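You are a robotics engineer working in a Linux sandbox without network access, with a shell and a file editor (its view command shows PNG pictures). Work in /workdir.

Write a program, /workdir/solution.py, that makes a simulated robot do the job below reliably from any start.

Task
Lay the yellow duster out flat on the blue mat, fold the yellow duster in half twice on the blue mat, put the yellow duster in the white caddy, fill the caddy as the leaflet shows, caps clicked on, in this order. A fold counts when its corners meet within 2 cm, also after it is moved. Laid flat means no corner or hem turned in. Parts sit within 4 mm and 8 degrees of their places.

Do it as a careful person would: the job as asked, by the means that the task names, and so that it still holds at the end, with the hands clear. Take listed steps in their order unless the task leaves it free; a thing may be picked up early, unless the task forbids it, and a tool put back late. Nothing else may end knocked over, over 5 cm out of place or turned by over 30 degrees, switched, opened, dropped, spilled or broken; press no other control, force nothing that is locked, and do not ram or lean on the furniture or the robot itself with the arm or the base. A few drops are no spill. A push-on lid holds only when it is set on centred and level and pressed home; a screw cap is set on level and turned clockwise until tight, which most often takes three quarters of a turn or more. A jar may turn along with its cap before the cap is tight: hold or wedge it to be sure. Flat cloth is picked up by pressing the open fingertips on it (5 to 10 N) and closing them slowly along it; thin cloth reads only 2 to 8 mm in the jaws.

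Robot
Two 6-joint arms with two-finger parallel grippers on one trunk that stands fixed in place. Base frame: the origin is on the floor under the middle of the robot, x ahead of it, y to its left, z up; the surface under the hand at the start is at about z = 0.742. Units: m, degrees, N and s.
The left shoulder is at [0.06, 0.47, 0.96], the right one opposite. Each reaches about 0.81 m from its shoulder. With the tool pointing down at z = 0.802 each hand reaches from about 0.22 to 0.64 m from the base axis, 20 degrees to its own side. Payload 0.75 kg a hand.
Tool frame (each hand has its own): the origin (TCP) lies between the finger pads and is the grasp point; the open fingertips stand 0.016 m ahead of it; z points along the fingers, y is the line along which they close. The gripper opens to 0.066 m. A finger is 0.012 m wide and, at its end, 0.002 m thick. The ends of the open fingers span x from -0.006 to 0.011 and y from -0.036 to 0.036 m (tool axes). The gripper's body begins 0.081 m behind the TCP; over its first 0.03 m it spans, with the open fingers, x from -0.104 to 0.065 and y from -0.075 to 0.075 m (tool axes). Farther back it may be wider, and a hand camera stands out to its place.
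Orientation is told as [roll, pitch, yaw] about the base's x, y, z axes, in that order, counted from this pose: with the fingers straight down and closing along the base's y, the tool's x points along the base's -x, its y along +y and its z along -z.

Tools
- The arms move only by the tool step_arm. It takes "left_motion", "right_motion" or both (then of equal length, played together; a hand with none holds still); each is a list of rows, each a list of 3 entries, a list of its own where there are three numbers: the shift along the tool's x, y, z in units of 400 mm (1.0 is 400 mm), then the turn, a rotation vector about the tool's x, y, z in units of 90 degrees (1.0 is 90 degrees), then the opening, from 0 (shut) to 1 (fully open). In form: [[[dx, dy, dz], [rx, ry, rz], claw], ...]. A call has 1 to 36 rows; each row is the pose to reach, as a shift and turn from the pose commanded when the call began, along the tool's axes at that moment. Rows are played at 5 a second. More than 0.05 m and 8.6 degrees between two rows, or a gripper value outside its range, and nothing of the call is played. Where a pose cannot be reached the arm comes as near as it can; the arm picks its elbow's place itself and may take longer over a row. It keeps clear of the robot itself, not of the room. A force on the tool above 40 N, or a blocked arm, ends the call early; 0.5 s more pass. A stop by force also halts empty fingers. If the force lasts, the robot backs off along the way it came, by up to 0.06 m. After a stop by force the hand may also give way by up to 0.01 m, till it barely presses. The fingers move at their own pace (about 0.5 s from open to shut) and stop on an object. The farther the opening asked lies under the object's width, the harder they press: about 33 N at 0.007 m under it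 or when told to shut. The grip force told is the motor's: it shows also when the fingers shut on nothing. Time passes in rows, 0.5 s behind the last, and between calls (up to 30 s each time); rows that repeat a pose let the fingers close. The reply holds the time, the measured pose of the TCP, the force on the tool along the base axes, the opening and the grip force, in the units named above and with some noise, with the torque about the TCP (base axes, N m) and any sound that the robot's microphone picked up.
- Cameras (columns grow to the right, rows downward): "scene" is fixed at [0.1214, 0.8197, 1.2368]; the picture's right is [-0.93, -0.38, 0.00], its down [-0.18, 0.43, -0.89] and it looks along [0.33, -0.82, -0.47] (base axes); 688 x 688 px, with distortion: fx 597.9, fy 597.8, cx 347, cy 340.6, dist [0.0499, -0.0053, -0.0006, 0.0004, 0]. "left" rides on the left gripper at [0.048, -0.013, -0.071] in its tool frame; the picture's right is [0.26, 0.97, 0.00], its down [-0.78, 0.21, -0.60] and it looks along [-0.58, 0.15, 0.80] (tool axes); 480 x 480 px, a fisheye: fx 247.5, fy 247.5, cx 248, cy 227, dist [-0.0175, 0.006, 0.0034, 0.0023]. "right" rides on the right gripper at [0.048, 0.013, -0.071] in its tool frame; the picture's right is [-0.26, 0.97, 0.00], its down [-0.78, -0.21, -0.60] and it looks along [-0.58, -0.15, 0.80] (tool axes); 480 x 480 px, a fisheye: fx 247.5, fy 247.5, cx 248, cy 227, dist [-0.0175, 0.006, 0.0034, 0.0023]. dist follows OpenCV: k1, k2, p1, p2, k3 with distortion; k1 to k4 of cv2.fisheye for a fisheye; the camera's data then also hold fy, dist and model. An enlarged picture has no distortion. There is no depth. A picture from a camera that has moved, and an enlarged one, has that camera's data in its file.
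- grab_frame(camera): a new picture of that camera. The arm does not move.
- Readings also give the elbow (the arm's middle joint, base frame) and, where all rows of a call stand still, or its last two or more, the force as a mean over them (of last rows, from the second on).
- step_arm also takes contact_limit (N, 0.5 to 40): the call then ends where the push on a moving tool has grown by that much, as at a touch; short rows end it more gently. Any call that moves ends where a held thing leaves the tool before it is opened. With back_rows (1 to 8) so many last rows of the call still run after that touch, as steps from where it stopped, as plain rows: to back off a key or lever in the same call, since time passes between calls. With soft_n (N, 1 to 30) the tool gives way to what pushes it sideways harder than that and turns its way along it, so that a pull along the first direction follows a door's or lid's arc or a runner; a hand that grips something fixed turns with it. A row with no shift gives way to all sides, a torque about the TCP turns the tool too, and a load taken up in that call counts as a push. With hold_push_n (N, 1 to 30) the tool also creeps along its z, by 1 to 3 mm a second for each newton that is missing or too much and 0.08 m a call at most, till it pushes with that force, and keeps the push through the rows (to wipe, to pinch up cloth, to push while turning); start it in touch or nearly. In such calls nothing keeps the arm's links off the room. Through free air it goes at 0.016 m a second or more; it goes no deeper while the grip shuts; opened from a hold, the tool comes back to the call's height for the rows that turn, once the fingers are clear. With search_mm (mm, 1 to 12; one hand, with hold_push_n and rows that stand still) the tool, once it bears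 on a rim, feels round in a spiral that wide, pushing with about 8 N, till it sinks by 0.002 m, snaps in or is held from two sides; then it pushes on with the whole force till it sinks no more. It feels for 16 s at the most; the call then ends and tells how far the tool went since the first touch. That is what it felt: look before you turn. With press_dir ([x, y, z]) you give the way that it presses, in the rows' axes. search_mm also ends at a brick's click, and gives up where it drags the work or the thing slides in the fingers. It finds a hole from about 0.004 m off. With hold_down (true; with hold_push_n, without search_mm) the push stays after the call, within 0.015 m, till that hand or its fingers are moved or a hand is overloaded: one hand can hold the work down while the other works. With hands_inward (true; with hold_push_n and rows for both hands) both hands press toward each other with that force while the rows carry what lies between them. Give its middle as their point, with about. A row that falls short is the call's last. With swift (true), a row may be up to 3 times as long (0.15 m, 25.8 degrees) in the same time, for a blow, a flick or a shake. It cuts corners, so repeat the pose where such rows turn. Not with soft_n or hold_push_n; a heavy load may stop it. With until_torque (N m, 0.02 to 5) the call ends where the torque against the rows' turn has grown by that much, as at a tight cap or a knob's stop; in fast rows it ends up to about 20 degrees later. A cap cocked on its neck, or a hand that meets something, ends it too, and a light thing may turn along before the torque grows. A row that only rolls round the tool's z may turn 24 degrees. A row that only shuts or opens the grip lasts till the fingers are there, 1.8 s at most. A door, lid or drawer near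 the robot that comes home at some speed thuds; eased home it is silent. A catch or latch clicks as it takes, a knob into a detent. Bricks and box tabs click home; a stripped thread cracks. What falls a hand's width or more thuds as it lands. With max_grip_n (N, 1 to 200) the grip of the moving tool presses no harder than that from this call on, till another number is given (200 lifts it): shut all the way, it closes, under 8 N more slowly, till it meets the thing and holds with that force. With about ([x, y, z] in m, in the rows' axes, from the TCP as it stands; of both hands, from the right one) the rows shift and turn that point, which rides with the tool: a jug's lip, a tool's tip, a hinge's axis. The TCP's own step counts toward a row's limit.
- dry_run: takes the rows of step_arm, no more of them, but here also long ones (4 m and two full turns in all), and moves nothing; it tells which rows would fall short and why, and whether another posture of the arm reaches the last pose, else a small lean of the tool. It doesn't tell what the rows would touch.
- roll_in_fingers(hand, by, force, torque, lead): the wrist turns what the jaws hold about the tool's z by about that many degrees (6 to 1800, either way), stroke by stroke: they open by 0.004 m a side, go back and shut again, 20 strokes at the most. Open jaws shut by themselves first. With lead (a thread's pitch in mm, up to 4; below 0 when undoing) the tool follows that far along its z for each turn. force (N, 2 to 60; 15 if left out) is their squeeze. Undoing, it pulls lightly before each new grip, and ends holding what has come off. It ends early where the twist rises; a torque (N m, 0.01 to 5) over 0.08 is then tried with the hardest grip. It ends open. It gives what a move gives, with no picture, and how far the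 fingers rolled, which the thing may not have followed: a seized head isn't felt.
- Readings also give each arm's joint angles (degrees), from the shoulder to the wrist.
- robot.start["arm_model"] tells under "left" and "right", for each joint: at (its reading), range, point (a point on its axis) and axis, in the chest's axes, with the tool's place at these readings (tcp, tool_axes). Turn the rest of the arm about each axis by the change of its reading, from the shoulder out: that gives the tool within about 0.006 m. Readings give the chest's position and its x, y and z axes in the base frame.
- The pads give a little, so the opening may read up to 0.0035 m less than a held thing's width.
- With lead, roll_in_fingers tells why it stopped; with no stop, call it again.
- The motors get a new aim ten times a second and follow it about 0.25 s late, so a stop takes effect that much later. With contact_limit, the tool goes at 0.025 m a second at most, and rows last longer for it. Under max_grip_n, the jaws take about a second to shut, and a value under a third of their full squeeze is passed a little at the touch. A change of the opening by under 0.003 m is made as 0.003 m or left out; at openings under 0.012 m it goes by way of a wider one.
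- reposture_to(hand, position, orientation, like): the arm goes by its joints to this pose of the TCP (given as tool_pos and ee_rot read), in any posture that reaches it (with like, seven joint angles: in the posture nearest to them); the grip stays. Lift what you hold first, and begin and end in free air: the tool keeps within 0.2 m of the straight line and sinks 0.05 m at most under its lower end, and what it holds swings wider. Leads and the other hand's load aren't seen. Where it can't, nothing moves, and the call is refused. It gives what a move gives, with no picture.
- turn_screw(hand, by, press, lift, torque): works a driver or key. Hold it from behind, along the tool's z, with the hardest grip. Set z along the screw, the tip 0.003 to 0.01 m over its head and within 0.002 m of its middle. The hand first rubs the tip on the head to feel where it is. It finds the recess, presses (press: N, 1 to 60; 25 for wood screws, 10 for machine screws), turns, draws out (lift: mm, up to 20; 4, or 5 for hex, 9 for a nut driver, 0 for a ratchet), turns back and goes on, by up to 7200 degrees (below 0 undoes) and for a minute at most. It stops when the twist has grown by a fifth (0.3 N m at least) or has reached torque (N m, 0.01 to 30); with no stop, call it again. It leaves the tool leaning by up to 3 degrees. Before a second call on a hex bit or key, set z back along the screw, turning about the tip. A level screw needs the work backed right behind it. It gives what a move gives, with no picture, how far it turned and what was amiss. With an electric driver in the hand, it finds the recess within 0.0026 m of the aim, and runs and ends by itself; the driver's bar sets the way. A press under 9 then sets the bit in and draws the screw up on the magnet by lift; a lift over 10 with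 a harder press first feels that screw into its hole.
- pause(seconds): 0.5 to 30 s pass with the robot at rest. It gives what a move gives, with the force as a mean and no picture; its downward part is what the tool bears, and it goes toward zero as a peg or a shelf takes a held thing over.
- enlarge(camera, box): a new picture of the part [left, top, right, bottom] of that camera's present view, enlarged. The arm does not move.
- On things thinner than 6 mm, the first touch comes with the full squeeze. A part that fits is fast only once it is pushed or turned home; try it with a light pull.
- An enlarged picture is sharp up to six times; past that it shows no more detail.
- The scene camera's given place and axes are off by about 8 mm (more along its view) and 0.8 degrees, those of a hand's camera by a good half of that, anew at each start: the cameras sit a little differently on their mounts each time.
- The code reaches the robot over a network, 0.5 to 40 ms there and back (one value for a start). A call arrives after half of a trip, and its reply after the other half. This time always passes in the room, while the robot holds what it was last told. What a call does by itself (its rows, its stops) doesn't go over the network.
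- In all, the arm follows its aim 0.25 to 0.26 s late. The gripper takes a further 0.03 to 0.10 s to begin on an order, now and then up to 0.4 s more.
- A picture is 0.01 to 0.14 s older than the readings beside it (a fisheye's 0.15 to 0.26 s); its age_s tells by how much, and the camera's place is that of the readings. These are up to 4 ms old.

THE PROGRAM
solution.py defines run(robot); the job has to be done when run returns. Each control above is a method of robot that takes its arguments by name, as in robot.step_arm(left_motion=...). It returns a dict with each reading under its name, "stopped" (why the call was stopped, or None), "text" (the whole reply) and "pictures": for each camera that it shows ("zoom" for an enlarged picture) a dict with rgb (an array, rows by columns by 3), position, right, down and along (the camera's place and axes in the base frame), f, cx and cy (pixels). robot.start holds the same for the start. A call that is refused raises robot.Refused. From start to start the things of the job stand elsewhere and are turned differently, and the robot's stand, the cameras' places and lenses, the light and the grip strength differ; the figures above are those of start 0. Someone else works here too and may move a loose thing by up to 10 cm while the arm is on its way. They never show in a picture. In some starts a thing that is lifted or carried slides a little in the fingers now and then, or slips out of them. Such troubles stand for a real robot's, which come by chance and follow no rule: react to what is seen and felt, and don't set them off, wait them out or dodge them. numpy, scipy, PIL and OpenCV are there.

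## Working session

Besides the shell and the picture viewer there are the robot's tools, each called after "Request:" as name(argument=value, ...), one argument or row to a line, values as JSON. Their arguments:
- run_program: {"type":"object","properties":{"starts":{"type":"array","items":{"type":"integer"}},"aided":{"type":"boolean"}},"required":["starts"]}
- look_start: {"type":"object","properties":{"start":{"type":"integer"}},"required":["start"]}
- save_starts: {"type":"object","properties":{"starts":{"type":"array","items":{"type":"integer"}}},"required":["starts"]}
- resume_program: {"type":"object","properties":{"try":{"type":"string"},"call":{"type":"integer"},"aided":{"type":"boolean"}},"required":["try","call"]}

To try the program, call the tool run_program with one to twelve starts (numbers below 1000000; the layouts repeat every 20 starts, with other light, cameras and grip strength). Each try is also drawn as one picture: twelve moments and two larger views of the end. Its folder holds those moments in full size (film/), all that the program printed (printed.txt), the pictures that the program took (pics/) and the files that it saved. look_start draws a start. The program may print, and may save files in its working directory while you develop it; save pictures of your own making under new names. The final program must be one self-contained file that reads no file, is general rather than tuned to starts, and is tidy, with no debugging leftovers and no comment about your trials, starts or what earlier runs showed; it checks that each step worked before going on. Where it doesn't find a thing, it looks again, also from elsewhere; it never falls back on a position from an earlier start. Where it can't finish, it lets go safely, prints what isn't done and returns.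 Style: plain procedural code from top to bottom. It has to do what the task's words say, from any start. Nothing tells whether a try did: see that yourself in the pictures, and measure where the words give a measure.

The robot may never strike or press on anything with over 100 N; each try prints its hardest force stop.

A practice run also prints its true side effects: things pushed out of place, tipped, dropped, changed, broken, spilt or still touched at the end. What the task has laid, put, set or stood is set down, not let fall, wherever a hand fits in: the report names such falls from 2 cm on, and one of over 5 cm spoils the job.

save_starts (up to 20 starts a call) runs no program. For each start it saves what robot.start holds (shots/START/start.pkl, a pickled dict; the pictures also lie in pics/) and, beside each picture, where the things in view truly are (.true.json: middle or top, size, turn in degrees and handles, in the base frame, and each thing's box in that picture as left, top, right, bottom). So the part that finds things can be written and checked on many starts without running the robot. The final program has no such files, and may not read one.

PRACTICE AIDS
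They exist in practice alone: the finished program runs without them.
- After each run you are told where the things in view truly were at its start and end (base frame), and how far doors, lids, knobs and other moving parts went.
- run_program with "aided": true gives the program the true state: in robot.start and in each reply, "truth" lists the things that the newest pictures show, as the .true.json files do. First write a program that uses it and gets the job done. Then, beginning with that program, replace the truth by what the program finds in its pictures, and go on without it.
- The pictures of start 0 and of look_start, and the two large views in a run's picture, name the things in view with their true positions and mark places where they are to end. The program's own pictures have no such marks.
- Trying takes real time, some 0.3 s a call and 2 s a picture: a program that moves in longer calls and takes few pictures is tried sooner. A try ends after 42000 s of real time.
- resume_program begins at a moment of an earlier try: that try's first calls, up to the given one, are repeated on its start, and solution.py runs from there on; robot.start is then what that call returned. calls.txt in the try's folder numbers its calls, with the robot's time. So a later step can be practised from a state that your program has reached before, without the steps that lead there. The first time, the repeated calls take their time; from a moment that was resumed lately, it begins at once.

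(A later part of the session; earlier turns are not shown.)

```bash
cd /workdir; cat src/a_head.py src/c_motion.py src/h_clothdo.py
```

```text
"""Lay out and fold the duster, put it in the caddy, then stand the cleaning kit in the caddy's wells.

Lengths are in metres and angles in degrees unless a name says otherwise. All poses are true poses in
the base frame: the motion layer makes up for joint offsets, sag and friction.
"""
import cv2
import numpy as np
from scipy import ndimage, signal
from scipy.optimize import least_squares
from scipy.spatial.transform import Rotation

HANDS = ("left", "right")
SIDE = {"left": 1, "right": -1}
OTHER = {"left": "right", "right": "left"}
UP = np.array([0.0, 0.0, 1.0])

MAT_Z = 0.742
TABLE_Z = 0.740
MAT_HALF = np.array([0.2193, 0.2143])

JAW = 0.066
TIP = np.array([0.0025, 0.0, 0.016])     # middle of the fingertips, tool frame
HEEL = 0.008                             # how far their edge runs toward the hand's camera

S = {}                                   # everything that is learnt while the program runs


class GiveUp(Exception):
    """A step cannot be finished."""


# ---------------------------------------------------------------- motion

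FRICTION = np.radians([0.28, 0.27, 0.48, 0.14, 0.14, 0.34])     # how far a moving joint trails its command, without load


def begin(robot):
    start = robot.start
    chest = np.array(start["chest position"])
    S.clear()
    S.update(robot=robot, shoulder={}, offset={}, mount={}, mount_read={}, command={}, aim={}, lead={},
             joints={}, lens=start["pictures"], gain={}, scene_fix=np.zeros(6), parts={}, tables={}, adrift=set(), clicks=0)
    S.update({"last seen": {}, "stowed": set(), "side shift": np.zeros(3), "crease aside": 0.003})
    for hand in HANDS:
        S["shoulder"][hand] = np.round(chest, 2) + [0.06, 0.47 * SIDE[hand], 0]
        S["offset"][hand] = np.zeros(6)
        S["lead"][hand] = np.zeros(6)
    take_readings(start)
    for hand in HANDS:
        p, R = read_pose(hand)
        picture = start["pictures"][hand]
        S["mount_read"][hand] = (R.T @ (picture["position"] - p), R.T @ camera_axes(picture))
        S["mount"][hand] = np.zeros(6)
        S["aim"][hand] = (p, R, min(start[hand + "_grip_width"], JAW))
        lose_track(hand)


def read_pose(hand):
    reply = S["reply"]
    R = Rotation.from_euler("xyz", reply[hand + "_ee_rot"], degrees=True).as_matrix() @ DOWN
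    return np.array(reply[hand + "_tool_pos"]), R


def take_readings(reply):
    S["reply"] = reply
    S["clicks"] += any(sound in str(reply.get("heard")) for sound in ("click", "snap"))
    for hand in HANDS:
        told = np.radians(np.delete(reply[hand + "_joint angles"], 2))
        S["joints"][hand] = inverse(hand, *read_pose(hand), told)


def pose(hand):
    """Where the TCP truly is, and its axes."""
    return forward(hand, S["joints"][hand] + S["offset"][hand])[:2]


def width(hand):
    return S["reply"][hand + "_grip_width"]


def tcp_for(tips, R):
    """The TCP that puts the middle of the fingertips at tips."""
    return np.asarray(tips, float) - R @ TIP


def friction(hand, q):
    return FRICTION + [0, 0.5, 0, 0, 0, 0] * np.abs(sag(hand, q))


def command_for(hand, q):
    """The pose to command so that the motors come to the angles q."""
    return forward(hand, q - sag(hand, q) + friction(hand, q) * S["lead"][hand])[:2]


def lose_track(hand, opening=None):
    """After a move that the robot ended or steered by itself, go on from where the hand is."""
    S["aim"][hand] = (*pose(hand), S["aim"][hand][2] if opening is None else opening)
    S["lead"][hand] = np.zeros(6)
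    S["command"][hand] = command_for(hand, S["joints"][hand])
    S["adrift"].add(hand)


def find_track(hand):
    """In free air, command a pose outright, so that the commanded pose is known again and the wrist is not flipped."""
    q = inverse(hand, *read_pose(hand))
    p, R = command_for(hand, q)
    try:
        reply = S["robot"].reposture_to(hand=hand, position=p.tolist(), like=np.insert(np.degrees(q), 2, 0).tolist(),
                                        orientation=Rotation.from_matrix(R @ DOWN).as_euler("xyz", degrees=True).tolist())
    except S["robot"].Refused:
        return
    take_readings(reply)
    S["command"][hand] = (p, R)
    S["adrift"].discard(hand)


def send(rows, **options):
    """Play commanded poses (position, axes, opening), as many for each hand. Returns why it stopped, or None."""
    count = len(next(iter(rows.values())))
    size = int(np.ceil(count / np.ceil(count / 36)))
    for first in range(0, count, size):
        motions = {}
        for hand, poses in rows.items():
            p0, R0 = S["command"][hand]
            motions[hand + "_motion"] = [
                [(R0.T @ (p - p0) / 0.4).tolist(), (rotlog(R0.T @ R) / (np.pi / 2)).tolist(),
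                 float(np.clip(opening / JAW, 0, 1))] for p, R, opening in poses[first:first + size]]
        reply = S["robot"].step_arm(**motions, **options)
        take_readings(reply)
        stopped = reply["stopped"] or ("out of reach" if "out of reach" in reply["text"] else None)
        for hand, poses in rows.items():
            S["command"][hand] = poses[first:first + size][-1][:2]
            if stopped:
                lose_track(hand, poses[first:first + size][-1][2])
        if reply["stopped"] and len(rows) == 1:
            lose_track(OTHER[next(iter(rows))])       # a stop also resets the command of the hand that holds still
        if stopped:
            return stopped
    return None


def follow(paths, hold=0, **options):
    """Move through true poses, one a row, and then rest for hold rows."""
    rows = {}
    for hand, path in paths.items():
        before = inverse(hand, *S["aim"][hand][:2], S["joints"][hand])
        rows[hand] = []
        for p, R, opening in path:
            q = inverse(hand, p, R, before)
            lead = S["lead"][hand]
            extra = (lead - np.clip(lead, -1, 1)) * np.exp(-np.abs(q - before).max() / np.radians(12))
            S["lead"][hand] = np.clip(lead + (q - before) / np.radians(0.12), np.minimum(extra, 0) - 1, np.maximum(extra, 0) + 1)
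            rows[hand].append((*command_for(hand, q - S["offset"][hand]), opening))
            before = q
        S["aim"][hand] = path[-1]
    rows = split_long_rows(rows)
    return send({hand: r + [r[-1]] * hold for hand, r in rows.items()}, **options)


def blend(a, b, t):
    return a[0] + (b[0] - a[0]) * t, a[1] @ rotvec(rotlog(a[1].T @ b[1]) * t), a[2] + (b[2] - a[2]) * t


def stride(a, b, step, turn):
    return max(norm(b[0] - a[0]) / step, np.degrees(norm(rotlog(a[1].T @ b[1]))) / turn)


def split_long_rows(rows):
    last = {hand: (*S["command"][hand], r[0][2]) for hand, r in rows.items()}
    out = {hand: [] for hand in rows}
    for i in range(len(next(iter(rows.values())))):
        parts = int(max(stride(last[h], rows[h][i], 0.0495, 8.5) for h in rows)) + 1
        for hand in rows:
            out[hand] += [blend(last[hand], rows[hand][i], k / parts) for k in range(1, parts + 1)]
            last[hand] = rows[hand][i]
    return out


def move(goals, step=0.042, turn=7.2, hold=0, **options):
    """Move hands along straight lines through waypoints (position, axes, opening); None keeps a value."""
    ways = {}
    for hand, points in goals.items():
        ways[hand] = [S["aim"][hand]]
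        for point in points if isinstance(points, list) else [points]:
            point = tuple(point) + (None,) * (3 - len(point))
            ways[hand].append(tuple(old if new is None else new for old, new in zip(ways[hand][-1], point)))
    legs = max(len(way) for way in ways.values()) - 1
    for way in ways.values():
        way += [way[-1]] * (legs + 1 - len(way))
    lengths = [max(max(stride(w[i], w[i + 1], step, turn), abs(w[i + 1][2] - w[i][2]) / 0.03, 1e-3)
                   for w in ways.values()) for i in range(legs)]
    ends = np.cumsum([0] + lengths)
    count = int(np.ceil(ends[-1] + (1.0 if ends[-1] > 1 else 0)))
    pace = np.minimum(1, np.minimum(np.arange(count) + 0.7, (count - np.arange(count) - 0.5) / 1.3))
    marks = np.interp(np.cumsum(pace) / pace.sum() * ends[-1], ends, np.arange(legs + 1))
    paths = {hand: [blend(way[min(int(m), legs - 1)], way[min(int(m), legs - 1) + 1], m - min(int(m), legs - 1))
                    for m in marks] for hand, way in ways.items()}
    return follow(paths, hold, **options)


def set_jaws(openings, rows=1, hold=0, **options):
    """Open or shut the fingers over so many rows while the arms hold their commands."""
    poses = {}
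    for hand, opening in openings.items():
        p, R, before = S["aim"][hand]
        poses[hand] = [(*S["command"][hand], o) for o in list(np.linspace(before, opening, rows + 1)[1:]) + [opening] * hold]
        S["aim"][hand] = (p, R, opening)
    return send(poses, **options)


def miss(hand):
    """From where the TCP is to where it should be."""
    return S["aim"][hand][0] - pose(hand)[0]


def settle(hands, tolerance=0.001, tries=3, slack=0.0):
    """Take out what sag and friction have left of the error, in free air. The height may stay off by slack."""
    for _ in range(tries):
        rows = {}
        for hand in hands:
            p, R, opening = S["aim"][hand]
            p = p - np.clip(miss(hand)[2], -slack, slack) * UP
            if norm(p - pose(hand)[0]) < tolerance and norm(rotlog(R.T @ pose(hand)[1])) < np.radians(1):
                continue
            now = S["joints"][hand]
            q = inverse(hand, p, R, now) - S["offset"][hand]
            lead = (inverse(hand, *S["command"][hand], now) + sag(hand, now) - now) / friction(hand, now)
            way = np.sign(q - now) * (np.abs(q - now) > np.radians(0.07))
            S["lead"][hand] = np.where(way == 0, 0.8 * lead, way * np.clip(way * lead, 0.85, 3))
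            rows[hand] = [(*command_for(hand, q), opening)]
        if not rows:
            return
        send(split_long_rows(rows))



# ---------------------------------------------------------------- handling the duster

V = {}  #DBG
CLOTH_GRIP = 18
LAYER = 0.0013
STROKING = 0.01                          # how far the fingers are open for a stroke


def tips_at(xy, z, R, opening):
    return tcp_for(at_height(xy, z), R), R, opening


def yaw_of(R):
    """The heading of a tool, apart from its lean."""
    axis = np.cross(R[:, 2], -UP)
    upright = rotvec(unit(axis) * np.arccos(np.clip(-R[2, 2], -1, 1))) @ R
    return angle_of(-upright[:, 0])


def pinch_options(hand, xy, ridge, opening, strict=1.0, wish=None, slides=(), tilts=(0, 12, 18, 24, 30, 36, 42)):
    """Poses for a pinch at xy whose ridge runs about along a heading, as (cost, pose), the cheapest first.

    The fingers catch best when they lean. They can also make the given slides from there."""
    options, room = [], obstacles()
    toward, ground = bearing(hand, xy), ground_at(xy)
    shifts = [np.zeros(3)] + [at_height(slide, 0) for slide in slides]
    for off in np.r_[-90:270:15, -7.5, 7.5, 172.5, 187.5]:
        heading = toward + wrap(ridge + off - toward)
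        least = least_tilt(hand, [at_height(xy, ground + z) + shift for z in (0.01, 0.06) for shift in shifts], heading, 50, 0.006)
        for tilt in [] if least is None else sorted({max(least, tilt) for tilt in tilts}):
            p, R, _ = goal = tips_at(xy, ground + 0.0055 * np.sin(np.radians(tilt)) - 0.001, facing(heading, tilt), opening)
            clear = min(gap(fine_balls(p + shift, R, opening), room) for shift in shifts + [0.04 * UP])
            if clear > 0.002 and all(reachable(hand, p + shift, R) for shift in shifts):
                cost = strict * (wrap(off, 180) / 25) ** 2 + ((tilt - 18) / (40 if tilt > 18 else 14)) ** 2 + 2 * max(0, 1 - clear / 0.025) ** 2
                options.append((cost + (wrap(heading - (toward if wish is None else wish)) / 90) ** 2, goal))
    return sorted(options, key=lambda option: option[0])


def corner_options(hand, at, inward, inset, opening, strict=1.0, wish=None, slides=()):
    """The fingers straddle the corner and fold it along its bisector, from which it springs flat again."""
    return pinch_options(hand, at + inset * inward, angle_of(inward), opening, strict, wish, slides)


def pair_poses(options, apart=0.016):
    """The cheapest choice of an option for each hand that keeps the arms apart, as (cost, poses), or None."""
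    if len(options) < 2:
        return next(((cost, {hand: goal}) for hand in options for cost, goal in options[hand]), None)
    balls = {hand: [arm_balls(hand, *goal) for _, goal in options[hand][:60]] for hand in HANDS}
    pairs = sorted((options["left"][i][0] + options["right"][j][0], i, j)
                   for i in range(len(balls["left"])) for j in range(len(balls["right"])))
    for cost, i, j in pairs:
        if gap(balls["left"][i], balls["right"][j]) > apart:
            return cost, {"left": options["left"][i][1], "right": options["right"][j][1]}
    return None


def slid(goal, by):
    return goal[0] + at_height(by, 0), goal[1], goal[2]


def shifted(hands, shifts):
    return {hand: slid(S["aim"][hand], shifts[hand]) for hand in hands}


def press_down(goals, force):
    """From just above, bring the fingertips to bear. Tells whether that went without a stop."""
    settle(list(goals), 0.002, 1)
    return not move({hand: pressed(hand, goal, force) for hand, goal in goals.items()}, step=0.008)


def nip(goals):
    """Draw the pressing fingertips together."""
    for _ in range(3):
        set_jaws({hand: 0.0 for hand in goals}, hold=1, max_grip_n=CLOTH_GRIP)
        if all(width(hand) < 0.0008 or S["reply"][hand + "_grip_force"] > 0.7 * CLOTH_GRIP for hand in goals):
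            break
    dbg('nip', *[(h[0], round(np.degrees(np.arccos(-g[1][2, 2]))), round(yaw_of(g[1])), width(h), S['reply'][h + '_grip_force'], (miss(h) * 1000).round().tolist()) for h, g in goals.items()])  #DBG


def approach(goals):
    """Take hands to just above their poses, and an idle hand out of the way."""
    ways = {hand: [raised(goal, 0.05), raised(goal, 0.02), raised(goal, 0.011)] for hand, goal in goals.items()}
    if all(norm(S["aim"][hand][0] - way[0][0]) < 0.07 and hand not in S["adrift"] for hand, way in ways.items()):
        move(ways)
    else:
        travel({hand: ways.get(hand, rest_pose(hand)) for hand in HANDS})


def take_up(goals):
    """With the fingertips pressed on it, pinch the duster and lift it a little. Tells whether every hand has cloth; if not, all let go."""
    nip(goals)
    missed = {hand: (*goal[:2], goal[2] + 0.008) for hand, goal in goals.items() if not has_cloth(hand)}
    if missed:
        move({hand: (goal[0] + 0.02 * UP,) for hand, goal in missed.items()}, step=0.02)
        set_jaws({hand: goal[2] for hand, goal in missed.items()})
        move({hand: raised(goal, 0.011) for hand, goal in missed.items()}, step=0.02)
        press_down(missed, 10)
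        nip(missed)
    if all(has_cloth(hand) for hand in goals):
        move({hand: (at_height(S["aim"][hand][0], goal[0][2] + 0.025), goal[1]) for hand, goal in goals.items()}, step=0.02)
    if all(has_cloth(hand) for hand in goals):
        return True
    dbg('MISSED')  #DBG
    let_go(goals)
    return False


def pinch(goals, gives=None):
    """Press the fingertips down, slide them by what the pinch takes up of the cloth, and take the duster up."""
    approach(goals)
    if press_down(goals, 6) and gives:
        move(shifted(goals, gives), step=0.006)
    return take_up(goals)


def unpinch(goals, slides=None):
    """Press the held cloth down and spread the fingers on it, so that the ridge between them lies flat again."""
    shut = {hand: (*goal[:2], 0.0) for hand, goal in goals.items()}
    move({hand: raised(goal, 0.011) for hand, goal in shut.items()}, step=0.01)
    press_down(shut, 4)
    set_jaws({hand: goal[2] for hand, goal in goals.items()}, rows=4, hold=1)
    if slides:
        move(shifted(goals, slides), step=0.006)
    move({hand: (S["aim"][hand][0] + 0.045 * UP,) for hand in goals}, step=0.02)


def at_most(vector, length):
    return vector * min(1.0, length / (norm(vector) + 1e-9))


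def stroke(goals, slides):
    """From just above, slide the uppermost layer of the duster with the fingertips. Friction in the joints may lift them off on the way."""
    if not press_down(goals, 3.5):
        return
    left, touch = dict(slides), {hand: pose(hand)[0][2] for hand in goals}
    for most in (0.006, 0.012, 0.015, 0.015, 0.015):
        before = {hand: pose(hand)[0] for hand in goals if norm(left[hand]) > 0.0018}
        if not before or move({hand: raised(slid(S["aim"][hand], at_most(left[hand], most)), min(0.0, touch[hand] + 0.001 - p[2]))
                               for hand, p in before.items()}, step=0.006):
            break
        for hand, p in before.items():
            left[hand] = left[hand] - (pose(hand)[0] - p)[:2] * (pose(hand)[0][2] < touch[hand] + 0.003)
    dbg('stroked', *[(h[0], (slides[h] * 1000).round().tolist(), (left[h] * 1000).round().tolist(), round((touch[h] - goals[h][0][2]) * 1000), round((pose(h)[0][2] - touch[h]) * 1000)) for h in goals])  #DBG


def lifted_off(goals, height):
    """The poses at a height straight over where the hands have got to."""
    return {hand: (at_height(pose(hand)[0], goal[0][2] + height), *goal[1:]) for hand, goal in goals.items()}


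def has_cloth(hand):
    return 0.0008 < width(hand) < 0.02


def let_go(hands, opening=0.045):
    """Open the fingers and lift them off."""
    set_jaws({h: opening for h in hands})
    move({h: (S["aim"][h][0] - 0.02 * S["aim"][h][1][:, 2] + 0.04 * UP,) for h in hands}, step=0.03)


def holding(hand, xy, height, yaw, lean=10, swing=0.0):
    """A pose with the shut fingertips at xy, so high over the mat, leaning as nearly so far as the reach allows.

    It leans away from the shoulder, or with swing that much more toward the tool's own heading."""
    toward = bearing(hand, xy) + swing * wrap(yaw - bearing(hand, xy), 180)
    steepest = None
    for tilt in sorted(np.arange(0, 66, 2.5), key=lambda tilt: abs(tilt - lean)):
        goal = tips_at(xy, MAT_Z + height, facing(toward, tilt, np.clip(wrap(yaw - toward), -150, 150)), 0.0)
        body = hand_balls(goal[0], goal[1], 0.045)
        if steepest is None or (body[:, 2] - body[:, 3])[body[:, 3] > 0.02].min() > MAT_Z + 0.006:
            if reachable(hand, goal[0], goal[1], 0.008):
                return goal
            steepest = goal if steepest is None or goal[1][2, 2] > steepest[1][2, 2] else steepest
    if swing > 0:
        return holding(hand, xy, height, yaw, lean, swing - 0.25)
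    if norm(xy - S["shoulder"][hand][:2]) < 0.5:
        steepest = tips_at(xy, MAT_Z + height, facing(toward, 0, np.clip(wrap(yaw - toward), -150, 150)), 0.0)
    p = pulled_in(hand, steepest[0], steepest[1], 0)
    if norm(p - steepest[0]) > 0.004: dbg('short', hand, np.round(xy, 3), round(height, 3), norm(p - steepest[0]).round(3))  #DBG
    return p, steepest[1], 0.0


def carry(ways, step=0.04, **options):
    """Take the fingertips through waypoints (xy, height, yaw), leaning the hands apart as far as needed."""
    for lean, swing in ((10, 0), (20, 0), (30, 0), (30, 1), (35, 1), (40, 1), (40, 0.5), (45, 1)):
        poses = {hand: [holding(hand, *point, lean, swing) for point in way] for hand, way in ways.items()}
        if way_gap(poses) > 0.015:
            break
    if lean > 10: dbg('lean', lean, swing, way_gap(poses).round(3))  #DBG
    return move(poses, step=step, **options)


def grip_of(hand):
    """Where the fingertips are meant to be, and the tool's heading."""
    p, R, _ = S["aim"][hand]
    return (p + R @ TIP)[:2], yaw_of(R)


def line_ways(marks):
    """Waypoints for two hands that hold a line.

    A mark is the line's middle, height, heading (right to left) and length."""
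    (left, left_yaw), (right, right_yaw) = grip_of("left"), grip_of("right")
    first = angle_of(left - right)
    return {hand: [(np.asarray(middle) + SIDE[hand] * span / 2 * direction(heading), height, yaw + wrap(heading - first))
                   for middle, height, heading, span in marks] for hand, yaw in zip(HANDS, (left_yaw, right_yaw))}


def hang_up(middle, height, heading, slack=0.0, **options):
    """Lift the held line, turn it and take it to a place."""
    left, right = grip_of("left")[0], grip_of("right")[0]
    start, first = (left + right) / 2, angle_of(left - right)
    return carry(line_ways([(start + t * (middle - start), h * height, first + t * wrap(heading - first), norm(left - right) - slack)
                            for t, h in ((0, 0.4), (0.15, 0.75), (0.4, 1), (0.7, 1), (1, 1))]), **options)


def held_span():
    return norm(grip_of("left")[0] - grip_of("right")[0])


def work_centre():
    """Where the middle of the flat duster is to lie: on the mat, in reach of both hands, and away from the parts."""
    slack = MAT_HALF - SIDE_LENGTH / 2 - 0.02
    return S["mat"][:2] + np.clip([0.45 - S["mat"][0], -0.015 - 0.4 * max(0.0, S["mat"][:2].sum() - 0.6)], -slack, slack)


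def drag_out(hand):
    """Let the duster hang from one hand, then draw it down along the mat's diagonal."""
    side, centre = SIDE[hand], work_centre()
    start = np.array([max(centre[0] - 0.15, S["mat"][0] - 0.18), centre[1] - side * 0.14])
    for reach in np.arange(0.16, 0.0, -0.02):
        end = centre + [0.15, side * reach]
        if room_gap(holding(hand, end, 0.02, bearing(hand, end))) > 0.04:
            break
    here, yaw = grip_of(hand)
    other = {OTHER[hand]: [rest_pose(OTHER[hand])] * 3}
    move({hand: [holding(hand, here, h, yaw + t * wrap(bearing(hand, here) - yaw), 35 * t) for h, t in ((0.15, 0.2), (0.3, 0.6), (0.5, 1))], **other})
    if has_cloth(hand):
        move({hand: holding(hand, start, 0.44, bearing(hand, start), 35)}, hold=2)
        points = [(start + t * (end - start), h) for t, h in ((0.4, 0.24), (0.85, 0.05), (1, 0.022))]
        carry({hand: [(xy, h, bearing(hand, xy)) for xy, h in points]})
    held = has_cloth(hand)
    let_go([hand])
    return held


def stretch(most):
    """Draw the hands apart till the duster is taut between them. Returns their distance then."""
    def apart(by, **options):
        return move({h: (S["aim"][h][0] + [0, SIDE[h] * by / 2, 0],) for h in HANDS}, **options)

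    apart(0.016, step=0.004)
    if most > held_span() and apart(most - held_span(), step=0.005, contact_limit=5):
        dbg('taut', round(held_span(), 3))  #DBG
        for hand in HANDS:
            find_track(hand)
        return held_span() - 0.006
    return held_span()


def lay_down(start, end, height, heading, span, hold=0):
    """Draw the hanging duster down from start to end, with the held line clear of what stands about."""
    room = obstacles()
    for slack, aside in [(slack, aside) for slack in np.arange(0, max(0.001, span - 0.29), 0.02) for aside in (0, 0.012, -0.012, 0.024, -0.024)]:
        ways = line_ways([(start + t * (end - start + [0, aside]), max(0.022, h * height), heading, span - min(1, 1.3 * t) * slack)
                          for t, h in ((0.05, 0.88), (0.45, 0.46), (0.86, 0.11), (1, 0))])
        if span < 0.3 or min(gap(fine_balls(*holding(hand, *point)[:2], 0.045), room) for hand in HANDS for point in ways[hand][1:]) > 0.012:
            break
    carry(ways, step=0.035, hold=hold)
    dbg('laid', round(slack + abs(aside), 3), *[(width(h), (miss(h) * 1000).round().tolist()) for h in HANDS])  #DBG


def still_held():
    """Tells whether both hands still have the duster. If only one has, that one lays it down."""
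    holders = [hand for hand in HANDS if has_cloth(hand)]
    if len(holders) < 2:
        dbg('LOST', holders)  #DBG
        let_go([hand for hand in HANDS if hand not in holders])
    if len(holders) == 1:
        drag_out(holders[0])
    return len(holders) == 2
```

```bash
cd /workdir; cat src/i_unfold.py src/g_clothsee.py src/m_main.py
```

```text
# ---------------------------------------------------------------- laying the duster out

PATIENCE = 3600                          # after so many seconds the duster is not opened out any more


def by_nearness(corners):
    """The near and the far corners of a quadrangle, each by the hand on its side."""
    turns = [np.roll(corners, -i, 0) for i in range(4)]
    near_left, near_right, far_right, far_left = max(turns, key=lambda c: unit(c[2] + c[3] - c[0] - c[1])[0])
    return {"left": near_left, "right": near_right}, {"left": far_left, "right": far_right}


def is_corner(cloth, point):
    return any(norm(tip["at"] - point) < 0.011 and 60 < tip["angle"] < 120 for tip in cloth["tips"])


def is_hem(cloth, a, b, shortest, straight=0.022):
    return is_corner(cloth, a) and is_corner(cloth, b) and shortest < norm(a - b) < SIDE_LENGTH + 0.02 and bulge(cloth["outline"], a, b) < straight


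def is_flat(cloth):
    """A corner or hem that is turned in shortens a side or makes one crooked."""
    sides = list(zip(cloth["corners"], np.roll(cloth["corners"], 1, 0)))
    crooked = max(bulge(cloth["outline"], a, b) for a, b in sides)
    return cloth["share"] > 0.98 and all(is_hem(cloth, a, b, 0.298 + crooked, 0.012) for a, b in sides)


def is_nearly_flat(cloth):
    corners = cloth["corners"]
    return cloth["share"] > 0.9 and all(norm(a - b) > 0.27 and bulge(cloth["outline"], a, b) < 0.026 for a, b in zip(corners, np.roll(corners, 1, 0)))


def fetch(cloth, toward, attempt):
    """Take the duster by one corner, if it can be the farthest toward a direction, and drag it out on the mat."""
    inset, opening = ((0.022, 0.04), (0.032, 0.05), (0.045, 0.04))[attempt % 3]
    tips = sorted(cloth["tips"], key=lambda tip: 0.0006 * max(0, tip["angle"] - 110) - tip["at"] @ toward)
    for tip in tips + [dict(at=cloth["centre"], inward=-toward)]:
        hands = sorted(HANDS, key=lambda hand: SIDE[hand] * (-0.08 - tip["at"][1]))
        for hand in hands if (tip["at"] + inset * tip["inward"])[0] > S["mat"][0] - MAT_HALF[0] + 0.01 else []:
            for _, goal in corner_options(hand, tip["at"], tip["inward"], inset, opening, 0.3)[:1]:
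                snap(cloth, {hand: goal}, 'fetch')  #DBG
                return pinch({hand: goal}) and drag_out(hand)
    return False


def promise(cloth, a, b, kite):
    """How well the duster should open when it hangs from two tips. What hung lowest last time lies nearest, and is a true corner."""
    length = norm(a["at"] - b["at"])
    sharp = np.prod([np.interp(tip["angle"], [100, 140], [1, 0.5]) for tip in (a, b)])
    if kite:
        return np.exp((length - 0.4) / 0.05) * sharp
    lowest = min(a["at"][0], b["at"][0]) - cloth["outline"][:, 0].min()
    return (sharp * np.exp(-((length - 0.295) / 0.07) ** 2) * np.interp(lowest, [0.01, 0.1], [1, 0.6])
            * np.interp(bulge(cloth["outline"], a["at"], b["at"]), [0.01, 0.06], [1, 0.4]))


def best_pair(cloth, kite, attempt):
    """Poses with which to take the duster by the two tips that promise most, or None.

    Where two corners may lie on each other, the pinch is set back so that it takes the upper one alone."""
    pairs = [(promise(cloth, left, right, kite), left, right) for left in cloth["tips"] for right in cloth["tips"]
             if norm(left["at"] - right["at"]) > 0.15 and abs(wrap(angle_of(left["at"] - right["at"]) - 90)) < 100]
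    best = None
    for worth, left, right in sorted(pairs, key=lambda pair: -pair[0]):
        if best is not None and worth < best[0]:
            break
        skew, options = wrap(angle_of(left["at"] - right["at"]) - 90), {}
        for hand, tip in zip(HANDS, (left, right)):
            doubled = not kite and cloth["share"] < 0.7 and tip["angle"] > 72
            inset, opening = (((0.038, 0.036), (0.055, 0.04), (0.022, 0.036)) if doubled else ((0.025, 0.044), (0.035, 0.05), (0.02, 0.044)))[attempt % 3]
            options[hand] = corner_options(hand, tip["at"], tip["inward"], inset, opening, 0.3, skew - SIDE[hand] * 35)
        found = pair_poses(options)
        if found and (best is None or worth * (1 - 0.03 * found[0]) > best[0]):
            best = worth * (1 - 0.03 * found[0]), found[1]


def spread_away(goals):
    """Lift the duster by two points and lay it down away from the robot; aslant if it hangs by its diagonal."""
    centre = work_centre()
    near = np.array([max(0.27, centre[0] - 0.21), centre[1]])
    if not pinch(goals):
        return False
    hang_up(near, 0.33, 90, 0.02)
    if not still_held():
        return False
    span = stretch(0.39)
    if span < 0.325:
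        lay_down(near, centre + [0.15, 0], 0.33, 90, span)
    else:
        carry(line_ways([(near + [0.01, 0.04], 0.27, 62, span)]))
        lay_down(near + [0.01, 0.04], np.array([centre[0] + 0.07, S["mat"][1] - 0.005]), 0.27, 62, span)
    let_go(HANDS)
    return True


def near_corner_poses(corners, inset, opening, gives=None):
    near, far = by_nearness(corners)
    inward = {h: unit(unit(far[h] - near[h]) + unit(near[OTHER[h]] - near[h])) for h in HANDS}
    found = pair_poses({h: corner_options(h, near[h] + (gives[h] if gives else 0), inward[h], inset, opening, 3) for h in HANDS})
    return found and found[1]


def square_at(centre, turn=0.0):
    return centre + SIDE_LENGTH / 2 * np.array([[-1, -1], [1, -1], [1, 1], [-1, 1]]) @ turn_z(turn)[:2, :2].T


def spread_toward(cloth, attempt):
    """Lift the duster by its near corners, lay it down toward the robot and spread the corners out again."""
    inset, opening, give = 0.018 + 0.004 * (attempt % 2), 0.032 + 0.006 * (attempt % 2), 0.003
    centre, near = work_centre(), by_nearness(cloth["corners"])[0]
    goals = near_corner_poses(cloth["corners"], inset, opening)
    ends = near_corner_poses(square_at(centre), inset, opening, {h: np.array([0, -SIDE[h] * give]) for h in HANDS})
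    snap(cloth, goals, 'toward')  #DBG
    if not goals or not ends or not pinch(goals, {h: (give + 0.002) * unit(near[OTHER[h]] - near[h]) for h in HANDS}):
        return False
    far = np.array([min(centre[0] + 0.21, 0.69), centre[1]])
    span = SIDE_LENGTH - inset * 2 ** 0.5 - 2 * give
    hang_up(far, 0.32, 90, held_span() - span)
    if not still_held():
        return False
    lay_down(far, centre + [inset / 2 ** 0.5 - SIDE_LENGTH / 2 + 0.008, 0], 0.32, 90, span)
    unpinch(ends, {h: np.array([-0.004, SIDE[h] * (give + 0.005)]) for h in HANDS})
    return True


def iron(points, inward, pulls):
    """Skim out over two points of the hem, to knock flat what stands up there, and on the way pull them out."""
    options, runs = {}, {}
    for hand in HANDS:
        for runs[hand] in np.outer([-0.026, -0.014, 0.0], inward[hand]):
            options[hand] = corner_options(hand, points[hand], inward[hand], 0.028, STROKING, 0, None, [0.03 * inward[hand], pulls[hand] + runs[hand]])
            if options[hand]:
                break
    found = pair_poses({hand: options[hand] for hand in HANDS if options[hand]})
    dbg('iron', found and list(found[1]), *[(pulls[h] * 1000).round().tolist() for h in HANDS])  #DBG
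    if found:
        goals = {h: raised(goal, 0.002) for h, goal in found[1].items()}
        approach({h: slid(goal, 0.03 * inward[h]) for h, goal in goals.items()})
        move({h: [raised(slid(goal, 0.025 * inward[h]), 0.004), raised(goal, 0.004)] for h, goal in goals.items()}, step=0.012)
        stroke(goals, pulls)
        move({h: [goal, slid(goal, runs[h]), raised(slid(goal, runs[h]), 0.04)] for h, goal in lifted_off(goals, 0.004).items()}, step=0.012)


def smooth(cloth):
    """Stroke the corners, and the sides if they are drawn in, out to where they lie when the duster is flat."""
    corners, centre = cloth["corners"], cloth["corners"].mean(0)
    ideal = square_at(centre, np.degrees(np.angle(((corners - centre) @ [1, 1j] * 1j ** -np.arange(4)).sum())) + 135)
    (near, far), (ideal_near, ideal_far) = by_nearness(corners), by_nearness(ideal)
    across = {h: unit(ideal_near[OTHER[h]] - ideal_near[h]) for h in HANDS}
    waist = {h: edge_at(cloth, centre, across[h]) for h in HANDS}
    lack = SIDE_LENGTH - norm(waist["left"] - waist["right"])
    if lack > 0.012:
        iron(waist, across, {h: -(lack / 2 + 0.003) * across[h] for h in HANDS})
    for row, ideal_row in ((near, ideal_near), (far, ideal_far)):
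        inward = {h: unit(centre - row[h]) for h in HANDS}
        iron(row, inward, {h: at_most(ideal_row[h] - row[h] - 0.004 * inward[h], 0.03) for h in HANDS})


def lay_flat(cloth, toward):
    """Open the duster out, beginning with its corner that lies toward a direction. Returns what is seen of it when it is flat."""
    last, best, idle, spreads, smoothings = None, 0.0, 0 if cloth["share"] > 0.45 else 9, 0, 0
    for step in range(100):
        near, whole = by_nearness(cloth["corners"])[0], on_mat(cloth["corners"])
        best, idle = (cloth["share"], 0) if last and cloth["share"] > best + 0.08 else (best, idle + (last != "smoothed"))
        dbg('STEP', step, last, round(cloth['share'], 3), (norm(cloth['corners'] - np.roll(cloth['corners'], 1, 0)) * 1000).round().tolist(), [int(is_corner(cloth, c)) for c in cloth['corners']], tgaps()); tcloth('step')  #DBG
        if last == "smoothed" and whole and is_flat(cloth):
            return cloth
        if S["reply"]["t"] > PATIENCE:
            break
        if smoothings < 2 and whole and is_nearly_flat(cloth):
            snap(cloth, {}, 'smooth')  #DBG
            smooth(cloth)
            last, spreads, smoothings = "smoothed", spreads + 0.5, smoothings + 1
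        elif idle > 5 or not on_mat(cloth["centre"], 0.06):
            last, best, spreads, smoothings = "kite" if fetch(cloth, toward, step) else None, 0.0, 0, 0
            toward = direction(180 + 40 * (step % 3 - 1)) if last else toward
        elif last != "missed" and spreads < 3 and (
                cloth["share"] > 0.88 and norm(near["left"] - near["right"]) > 0.28
                or cloth["share"] > 0.72 and is_hem(cloth, near["left"], near["right"], 0.285 if last == "laid" else 0.295)):
            last, spreads, smoothings = "spread" if spread_toward(cloth, spreads) else "missed", spreads + 1, 0
        else:
            goals = best_pair(cloth, last == "kite", idle)
            snap(cloth, goals, 'pair')  #DBG
            last, idle = ("laid", idle) if goals and spread_away(goals) else (last, idle + 1)
            spreads = smoothings = 0
        cloth = find_cloth(work_centre() if last else cloth["centre"])
    raise GiveUp("the duster does not lie flat")


# ---------------------------------------------------------------- seeing the duster

SIDE_LENGTH = 0.313
CELL = 0.0015
PLAN = np.stack([*np.meshgrid(np.arange(0.15, 0.87, CELL), np.arange(-0.6, 0.68, CELL), indexing="ij")], -1)


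def cloth_mask(view):
    h, s, v = hsv(view)
    sure = tidy((h > 40) & (h < 62) & (s > 0.5) & (v > 25), 2)
    return tidy((h > 38) & (h < 90) & (s > 0.25) & grow(sure, 8))


def bare_mask(view):
    """Where the mat, the table or the caddy is seen."""
    h, s, v = hsv(view)
    return ((h > 150) & (h < 250) & (s > 0.15) & (v > 50) & ((h > 196) | (s < 0.4))) | ((s < 0.3) & (v > 100))


def footprint(views, heights):
    """The cells of the plan over which, at one of the heights, some camera sees the duster and none sees past it."""
    masks = [(cloth_mask(view), bare_mask(view)) for view in views]
    found = np.zeros(PLAN.shape[:2], bool)
    for z in heights:
        points = np.dstack([PLAN, np.full(PLAN.shape[:2], MAT_Z + z)])
        seen, past = np.zeros_like(found), np.zeros_like(found)
        for view, (cloth, bare) in zip(views, masks):
            pixels = project(view, points)
            seen |= sample(cloth.astype(np.float32), pixels) > 0.5
            past |= sample((bare & ~cloth).astype(np.float32), pixels) > 0.5
        found |= seen & ~past
    labels, count = ndimage.label(tidy(found, 2))
    sizes = np.bincount(labels.ravel())[1:]
    return ndimage.binary_fill_holes(labels == 1 + sizes.argmax()) if count and sizes.max() * CELL ** 2 > 0.004 else None


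def outline_of(cells, spacing=0.002):
    """Evenly spaced points round a footprint, anticlockwise."""
    contour = max(cv2.findContours(cells.astype(np.uint8), cv2.RETR_EXTERNAL, cv2.CHAIN_APPROX_NONE)[0], key=len)[:, 0]
    points = ndimage.gaussian_filter1d(PLAN[contour[:, 1], contour[:, 0]], 1.0, axis=0, mode="wrap")
    if cv2.contourArea(points.astype(np.float32), True) < 0:
        points = points[::-1]
    points = np.vstack([points, points[:1]])
    along = np.r_[0, np.cumsum(norm(np.diff(points, axis=0)))]
    marks = np.arange(0, along[-1], spacing)
    return np.c_[np.interp(marks, along, points[:, 0]), np.interp(marks, along, points[:, 1])]


def cross(a, b):
    return a[..., 0] * b[..., 1] - a[..., 1] * b[..., 0]


def inner_angles(outline, span):
    ahead, behind = np.roll(outline, -span, 0) - outline, np.roll(outline, span, 0) - outline
    return np.degrees(np.arctan2(cross(ahead, behind), (ahead * behind).sum(1))) % 360


def outline_tips(outline):
    """The outline's convex vertices: place, inward direction, angle and index."""
    angles = inner_angles(outline, 10)
    found = []
    for i in np.flatnonzero((angles < 150) & (angles == ndimage.minimum_filter1d(angles, 21, mode="wrap"))):
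        ahead = np.roll(outline, -i, 0)
        behind = np.roll(ahead[::-1], 1, 0)
        a, b = unit(ahead[13] - ahead[3]), unit(behind[13] - behind[3])
        found.append(dict(at=outline[i], inward=unit(unit(ahead[18] - ahead[0]) + unit(behind[18] - behind[0])), index=i,
                          angle=np.degrees(np.arctan2(cross(a, b), a @ b))))
    return found


def bulge(outline, a, b):
    """How far the outline strays from the straight line between two of its points, the shorter way round."""
    i, j = sorted(norm(outline - point).argmin() for point in (a, b))
    between = outline[i:j + 1] if j - i < len(outline) / 2 else np.vstack([outline[j:], outline[:i + 1]])
    return np.abs(cross(between - a, unit(b - a))).max()


def edge_at(cloth, near, inward):
    """The point of the outline on the line through a point, on the side that inward points away from."""
    off = cloth["outline"] - near
    return near + inward * (off[np.abs(cross(off, inward)) < 0.012] @ inward).min()


def survey_pose(hand, centre, height=1.13):
    heading = bearing(hand, centre)
    out = min(0.46, norm(centre[:2] - S["shoulder"][hand][:2]) - 0.13)
    return at_height(S["shoulder"][hand][:2] + out * direction(heading), height), facing(heading, 8), JAW


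def box_round(centre, half, top=MAT_Z):
    return np.array([[centre[0] + a * half, centre[1] + b * half, z] for a in (-1, 0, 1) for b in (-1, 0, 1) for z in (MAT_Z, top)])


def quad_of(outline):
    """The four corners of a roughly rectangular outline, anticlockwise, and those of the least rectangle round it."""
    box = cv2.boxPoints(cv2.minAreaRect((outline * 1000).astype(np.float32))).astype(float) / 1000
    box = box if cross(box[1] - box[0], box[2] - box[1]) > 0 else box[::-1]
    outward = unit(box - np.roll(box, 1, 0)) + unit(box - np.roll(box, -1, 0))
    return np.array([sharpened(outline, i) for i in (outline @ outward.T).argmax(0)]), box


def sharpened(outline, index):
    """Where the two sides of a rounded vertex meet."""
    ahead = np.roll(outline, -index, 0)
    behind = np.roll(ahead[::-1], 1, 0)
    (p, a), (q, b) = [(side[5:12].mean(0), unit(side[14:22].mean(0) - side[5:12].mean(0))) for side in (ahead, behind)]
    shift = p + a * cross(q - p, b) / (cross(a, b) + 1e-9) - outline[index]
    return outline[index] + shift * min(1, 0.008 / norm(shift))


def describe_cloth(views, heights=(0.002, 0.012, 0.024)):
    cells = footprint(views, heights)
    if cells is None:
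        return None
    outline = outline_of(cells)
    corners, box = quad_of(outline)
    return dict(views=views, outline=outline, tips=outline_tips(outline), centre=PLAN[cells].mean(0),
                share=cells.sum() * (CELL / SIDE_LENGTH) ** 2, corners=corners, box=box)


def survey(centre, half=0.25):
    """Look down on the duster from two places: with both hands, or with one where it lies to a side."""
    if abs(centre[1]) < 0.21:
        travel({hand: survey_pose(hand, centre) for hand in HANDS}, hold=1)
        return describe_cloth([look(hand, box_round(centre, half)) for hand in HANDS])
    hand, views = "left" if centre[1] > 0 else "right", []
    for shift in ([0.06, 0.05], [0.0, -0.12]):
        R = facing(bearing(hand, centre), 8)
        p = pulled_in(hand, at_height(centre + np.multiply(shift, [1, SIDE[hand]]), 1.02), R)
        travel({hand: (p, R, JAW), OTHER[hand]: rest_pose(OTHER[hand])}, hold=1)
        views.append(look(hand, box_round(centre, 0.7 * half)))
    return describe_cloth(views)


def find_cloth(near, half=0.25):
    """Look for the duster about a place, and then all over the table."""
    for spot in [near] + list(S["mat"][:2] + np.array([[0, 0], [-0.1, 0.34], [-0.05, -0.34], [0.15, 0.3]])):
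        cloth = survey(spot, half)
        if cloth is not None and np.abs(cloth["outline"] - spot).max() > 0.96 * half:
            cloth = survey(cloth["centre"], 0.28)
        if cloth is not None:
            return cloth
        half = 0.3
    raise GiveUp("the duster was not found")


def cloth_light(view):
    """The logarithm of the duster's brightness, far less beside it; where fingers are in the way; and where the duster is."""
    if "light" not in view:
        light, seen = np.log(view["rgb"][..., :2].astype(np.float32).mean(2) + 5), cloth_mask(view)
        view["light"] = np.dstack([np.where(seen, light, light - 0.6), grow(finger_mask(view), 14), seen]).astype(np.float32)
    return view["light"]


def edges_at(view, at, outward):
    """The edges that are met on the way out through a point, each as a point and a direction. The last is the outline.

    The edge of a layer that lies on another shows as a thin dark line."""
    along = np.array([-outward[1], outward[0], 0])
    out, across, slopes = np.arange(-0.045, 0.06, 0.0005), np.arange(-0.011, 0.0111, 0.001), np.arange(-0.3, 0.31, 0.05)
    outward, drops = at_height(outward, 0), []
    for slope in slopes:
        points = at + (out[:, None] + slope * across)[..., None] * outward + across[:, None] * along
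        light, hidden, seen = cv2.split(sample(cloth_light(view), project(view, points), 1))
        light = ndimage.gaussian_filter1d(ndimage.uniform_filter1d(light, 5, axis=1), 1.0, axis=0)
        lines = ndimage.grey_closing(light, size=(13, 1)) - light
        steps = np.roll(light, 2, 0) - np.roll(light, -2, 0) - 0.15
        drops.append(np.median(np.maximum(lines, steps) * (ndimage.maximum_filter(hidden, 7) < 0.5), axis=1)[:-2])
    drop = np.max(drops, axis=0)
    drop[:6] = 0
    last = np.flatnonzero((seen[:, len(across) // 2] > 0.5) & (hidden[:, len(across) // 2] < 0.5))
    peaks = signal.find_peaks(drop, 0.04, distance=5, prominence=0.025)[0]
    return [((at + out[i] * outward)[:2], unit(along + slopes[np.array(drops)[:, i - 1:i + 2].sum(1).argmax()] * outward)[:2])
            for i in peaks if len(last) and i < last[-1] + 4]


def top_corner(view, near, sides):
    """The corner of the uppermost layer, looked for about a point; sides are the two outward directions there."""
    corner = near[:2] - 0.02 * (sides[0] + sides[1])
    edges = [(corner, sides[1]), (corner, sides[0])]
    for i in (0, 1, 0, 1):
        found = edges_at(view, at_height(corner - 0.014 * sides[1 - i], near[2]), sides[i])
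        if not found:
            return None
        edges[i] = found[0]
        (p, a), (q, b) = edges
        corner = p + a * cross(q - p, b) / cross(a, b)
    return corner


def outer_corners(view, near, sides):
    """The corners of the duster's outline about a point that point out between two directions, and the corner of the angle that just holds them."""
    steps = np.arange(-0.06, 0.04, 0.0005)
    plan = near[:2] + steps[:, None, None] * sides[0] + steps[:, None] * sides[1]
    pixels = project(view, np.dstack([plan, np.full(plan.shape[:2], near[2])]))
    seen, hidden = sample(cloth_mask(view).astype(np.float32), pixels) > 0.5, sample(cloth_light(view), pixels, 1)[..., 1] > 0.5
    contours = cv2.findContours(seen.astype(np.uint8), cv2.RETR_EXTERNAL, cv2.CHAIN_APPROX_NONE)[0]
    if not contours:
        return [], near[:2]
    cells = max(contours, key=len)[:, 0]
    reach = ndimage.gaussian_filter1d(cells.sum(1).astype(float), 1, mode="wrap")
    peaks = signal.find_peaks(np.roll(reach, -reach.argmin()), prominence=4)[0] + reach.argmin()
    close = cells[np.abs(cells - cells[reach.argmax()]).max(1) < 70]
    return ([plan[row, column] for column, row in cells[peaks % len(cells)] if min(row, column) > 10 and not hidden[row, column]],
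            plan[close[:, 1].max(), close[:, 0].max()])


def on_mat(points, margin=0.0):
    return (np.abs((points - S["mat"][:2]) @ turn_z(S["mat"][2])[:2, :2]) < MAT_HALF - margin).all()


def ground_at(xy):
    """The height of what a thing lies or stands on there."""
    if "caddy" in S and np.abs((xy[:2] - S["caddy"][:2]) @ turn_z(S["caddy"][2])[:2, :2]).max() < TRAY_HALF:
        return FLOOR_Z
    return MAT_Z if on_mat(xy[:2]) else TABLE_Z


# ---------------------------------------------------------------- the job


def withdraw():
    """Set down what a hand may still hold, and take both hands clear."""
    for hand in HANDS:
        if S["aim"][hand][2] == 0 and width(hand) > 0.0008:
            move({hand: (at_height(pose(hand)[0], MAT_Z + 0.015),)}, step=0.01, contact_limit=10)
            let_go([hand], JAW)
    travel({hand: rest_pose(hand) for hand in HANDS})


def run(robot):
    begin(robot)
    try:
        views = calibrate()
        heap = describe_cloth(views) or find_cloth(S["mat"][:2])
        find_caddy()
        search_parts(list(SHAPES))
        clear_mat(views, heap["centre"])
        stow_duster(find_cloth(heap["centre"]))
        S["duster stowed"] = True
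        checkpoint('duster')  #DBG
        find_caddy()
        fill_caddy()
        print("The folded duster and the kit are in the caddy.")
    except (GiveUp, robot.Refused) as trouble:
        left = ["duster"] * ("duster stowed" not in S) + [name for name in SHAPES if name not in S["stowed"]]
        print("Stopped: %s. Not in place: %s." % (trouble, ", ".join(left)))
    withdraw()
    mark('END')  #DBG
```

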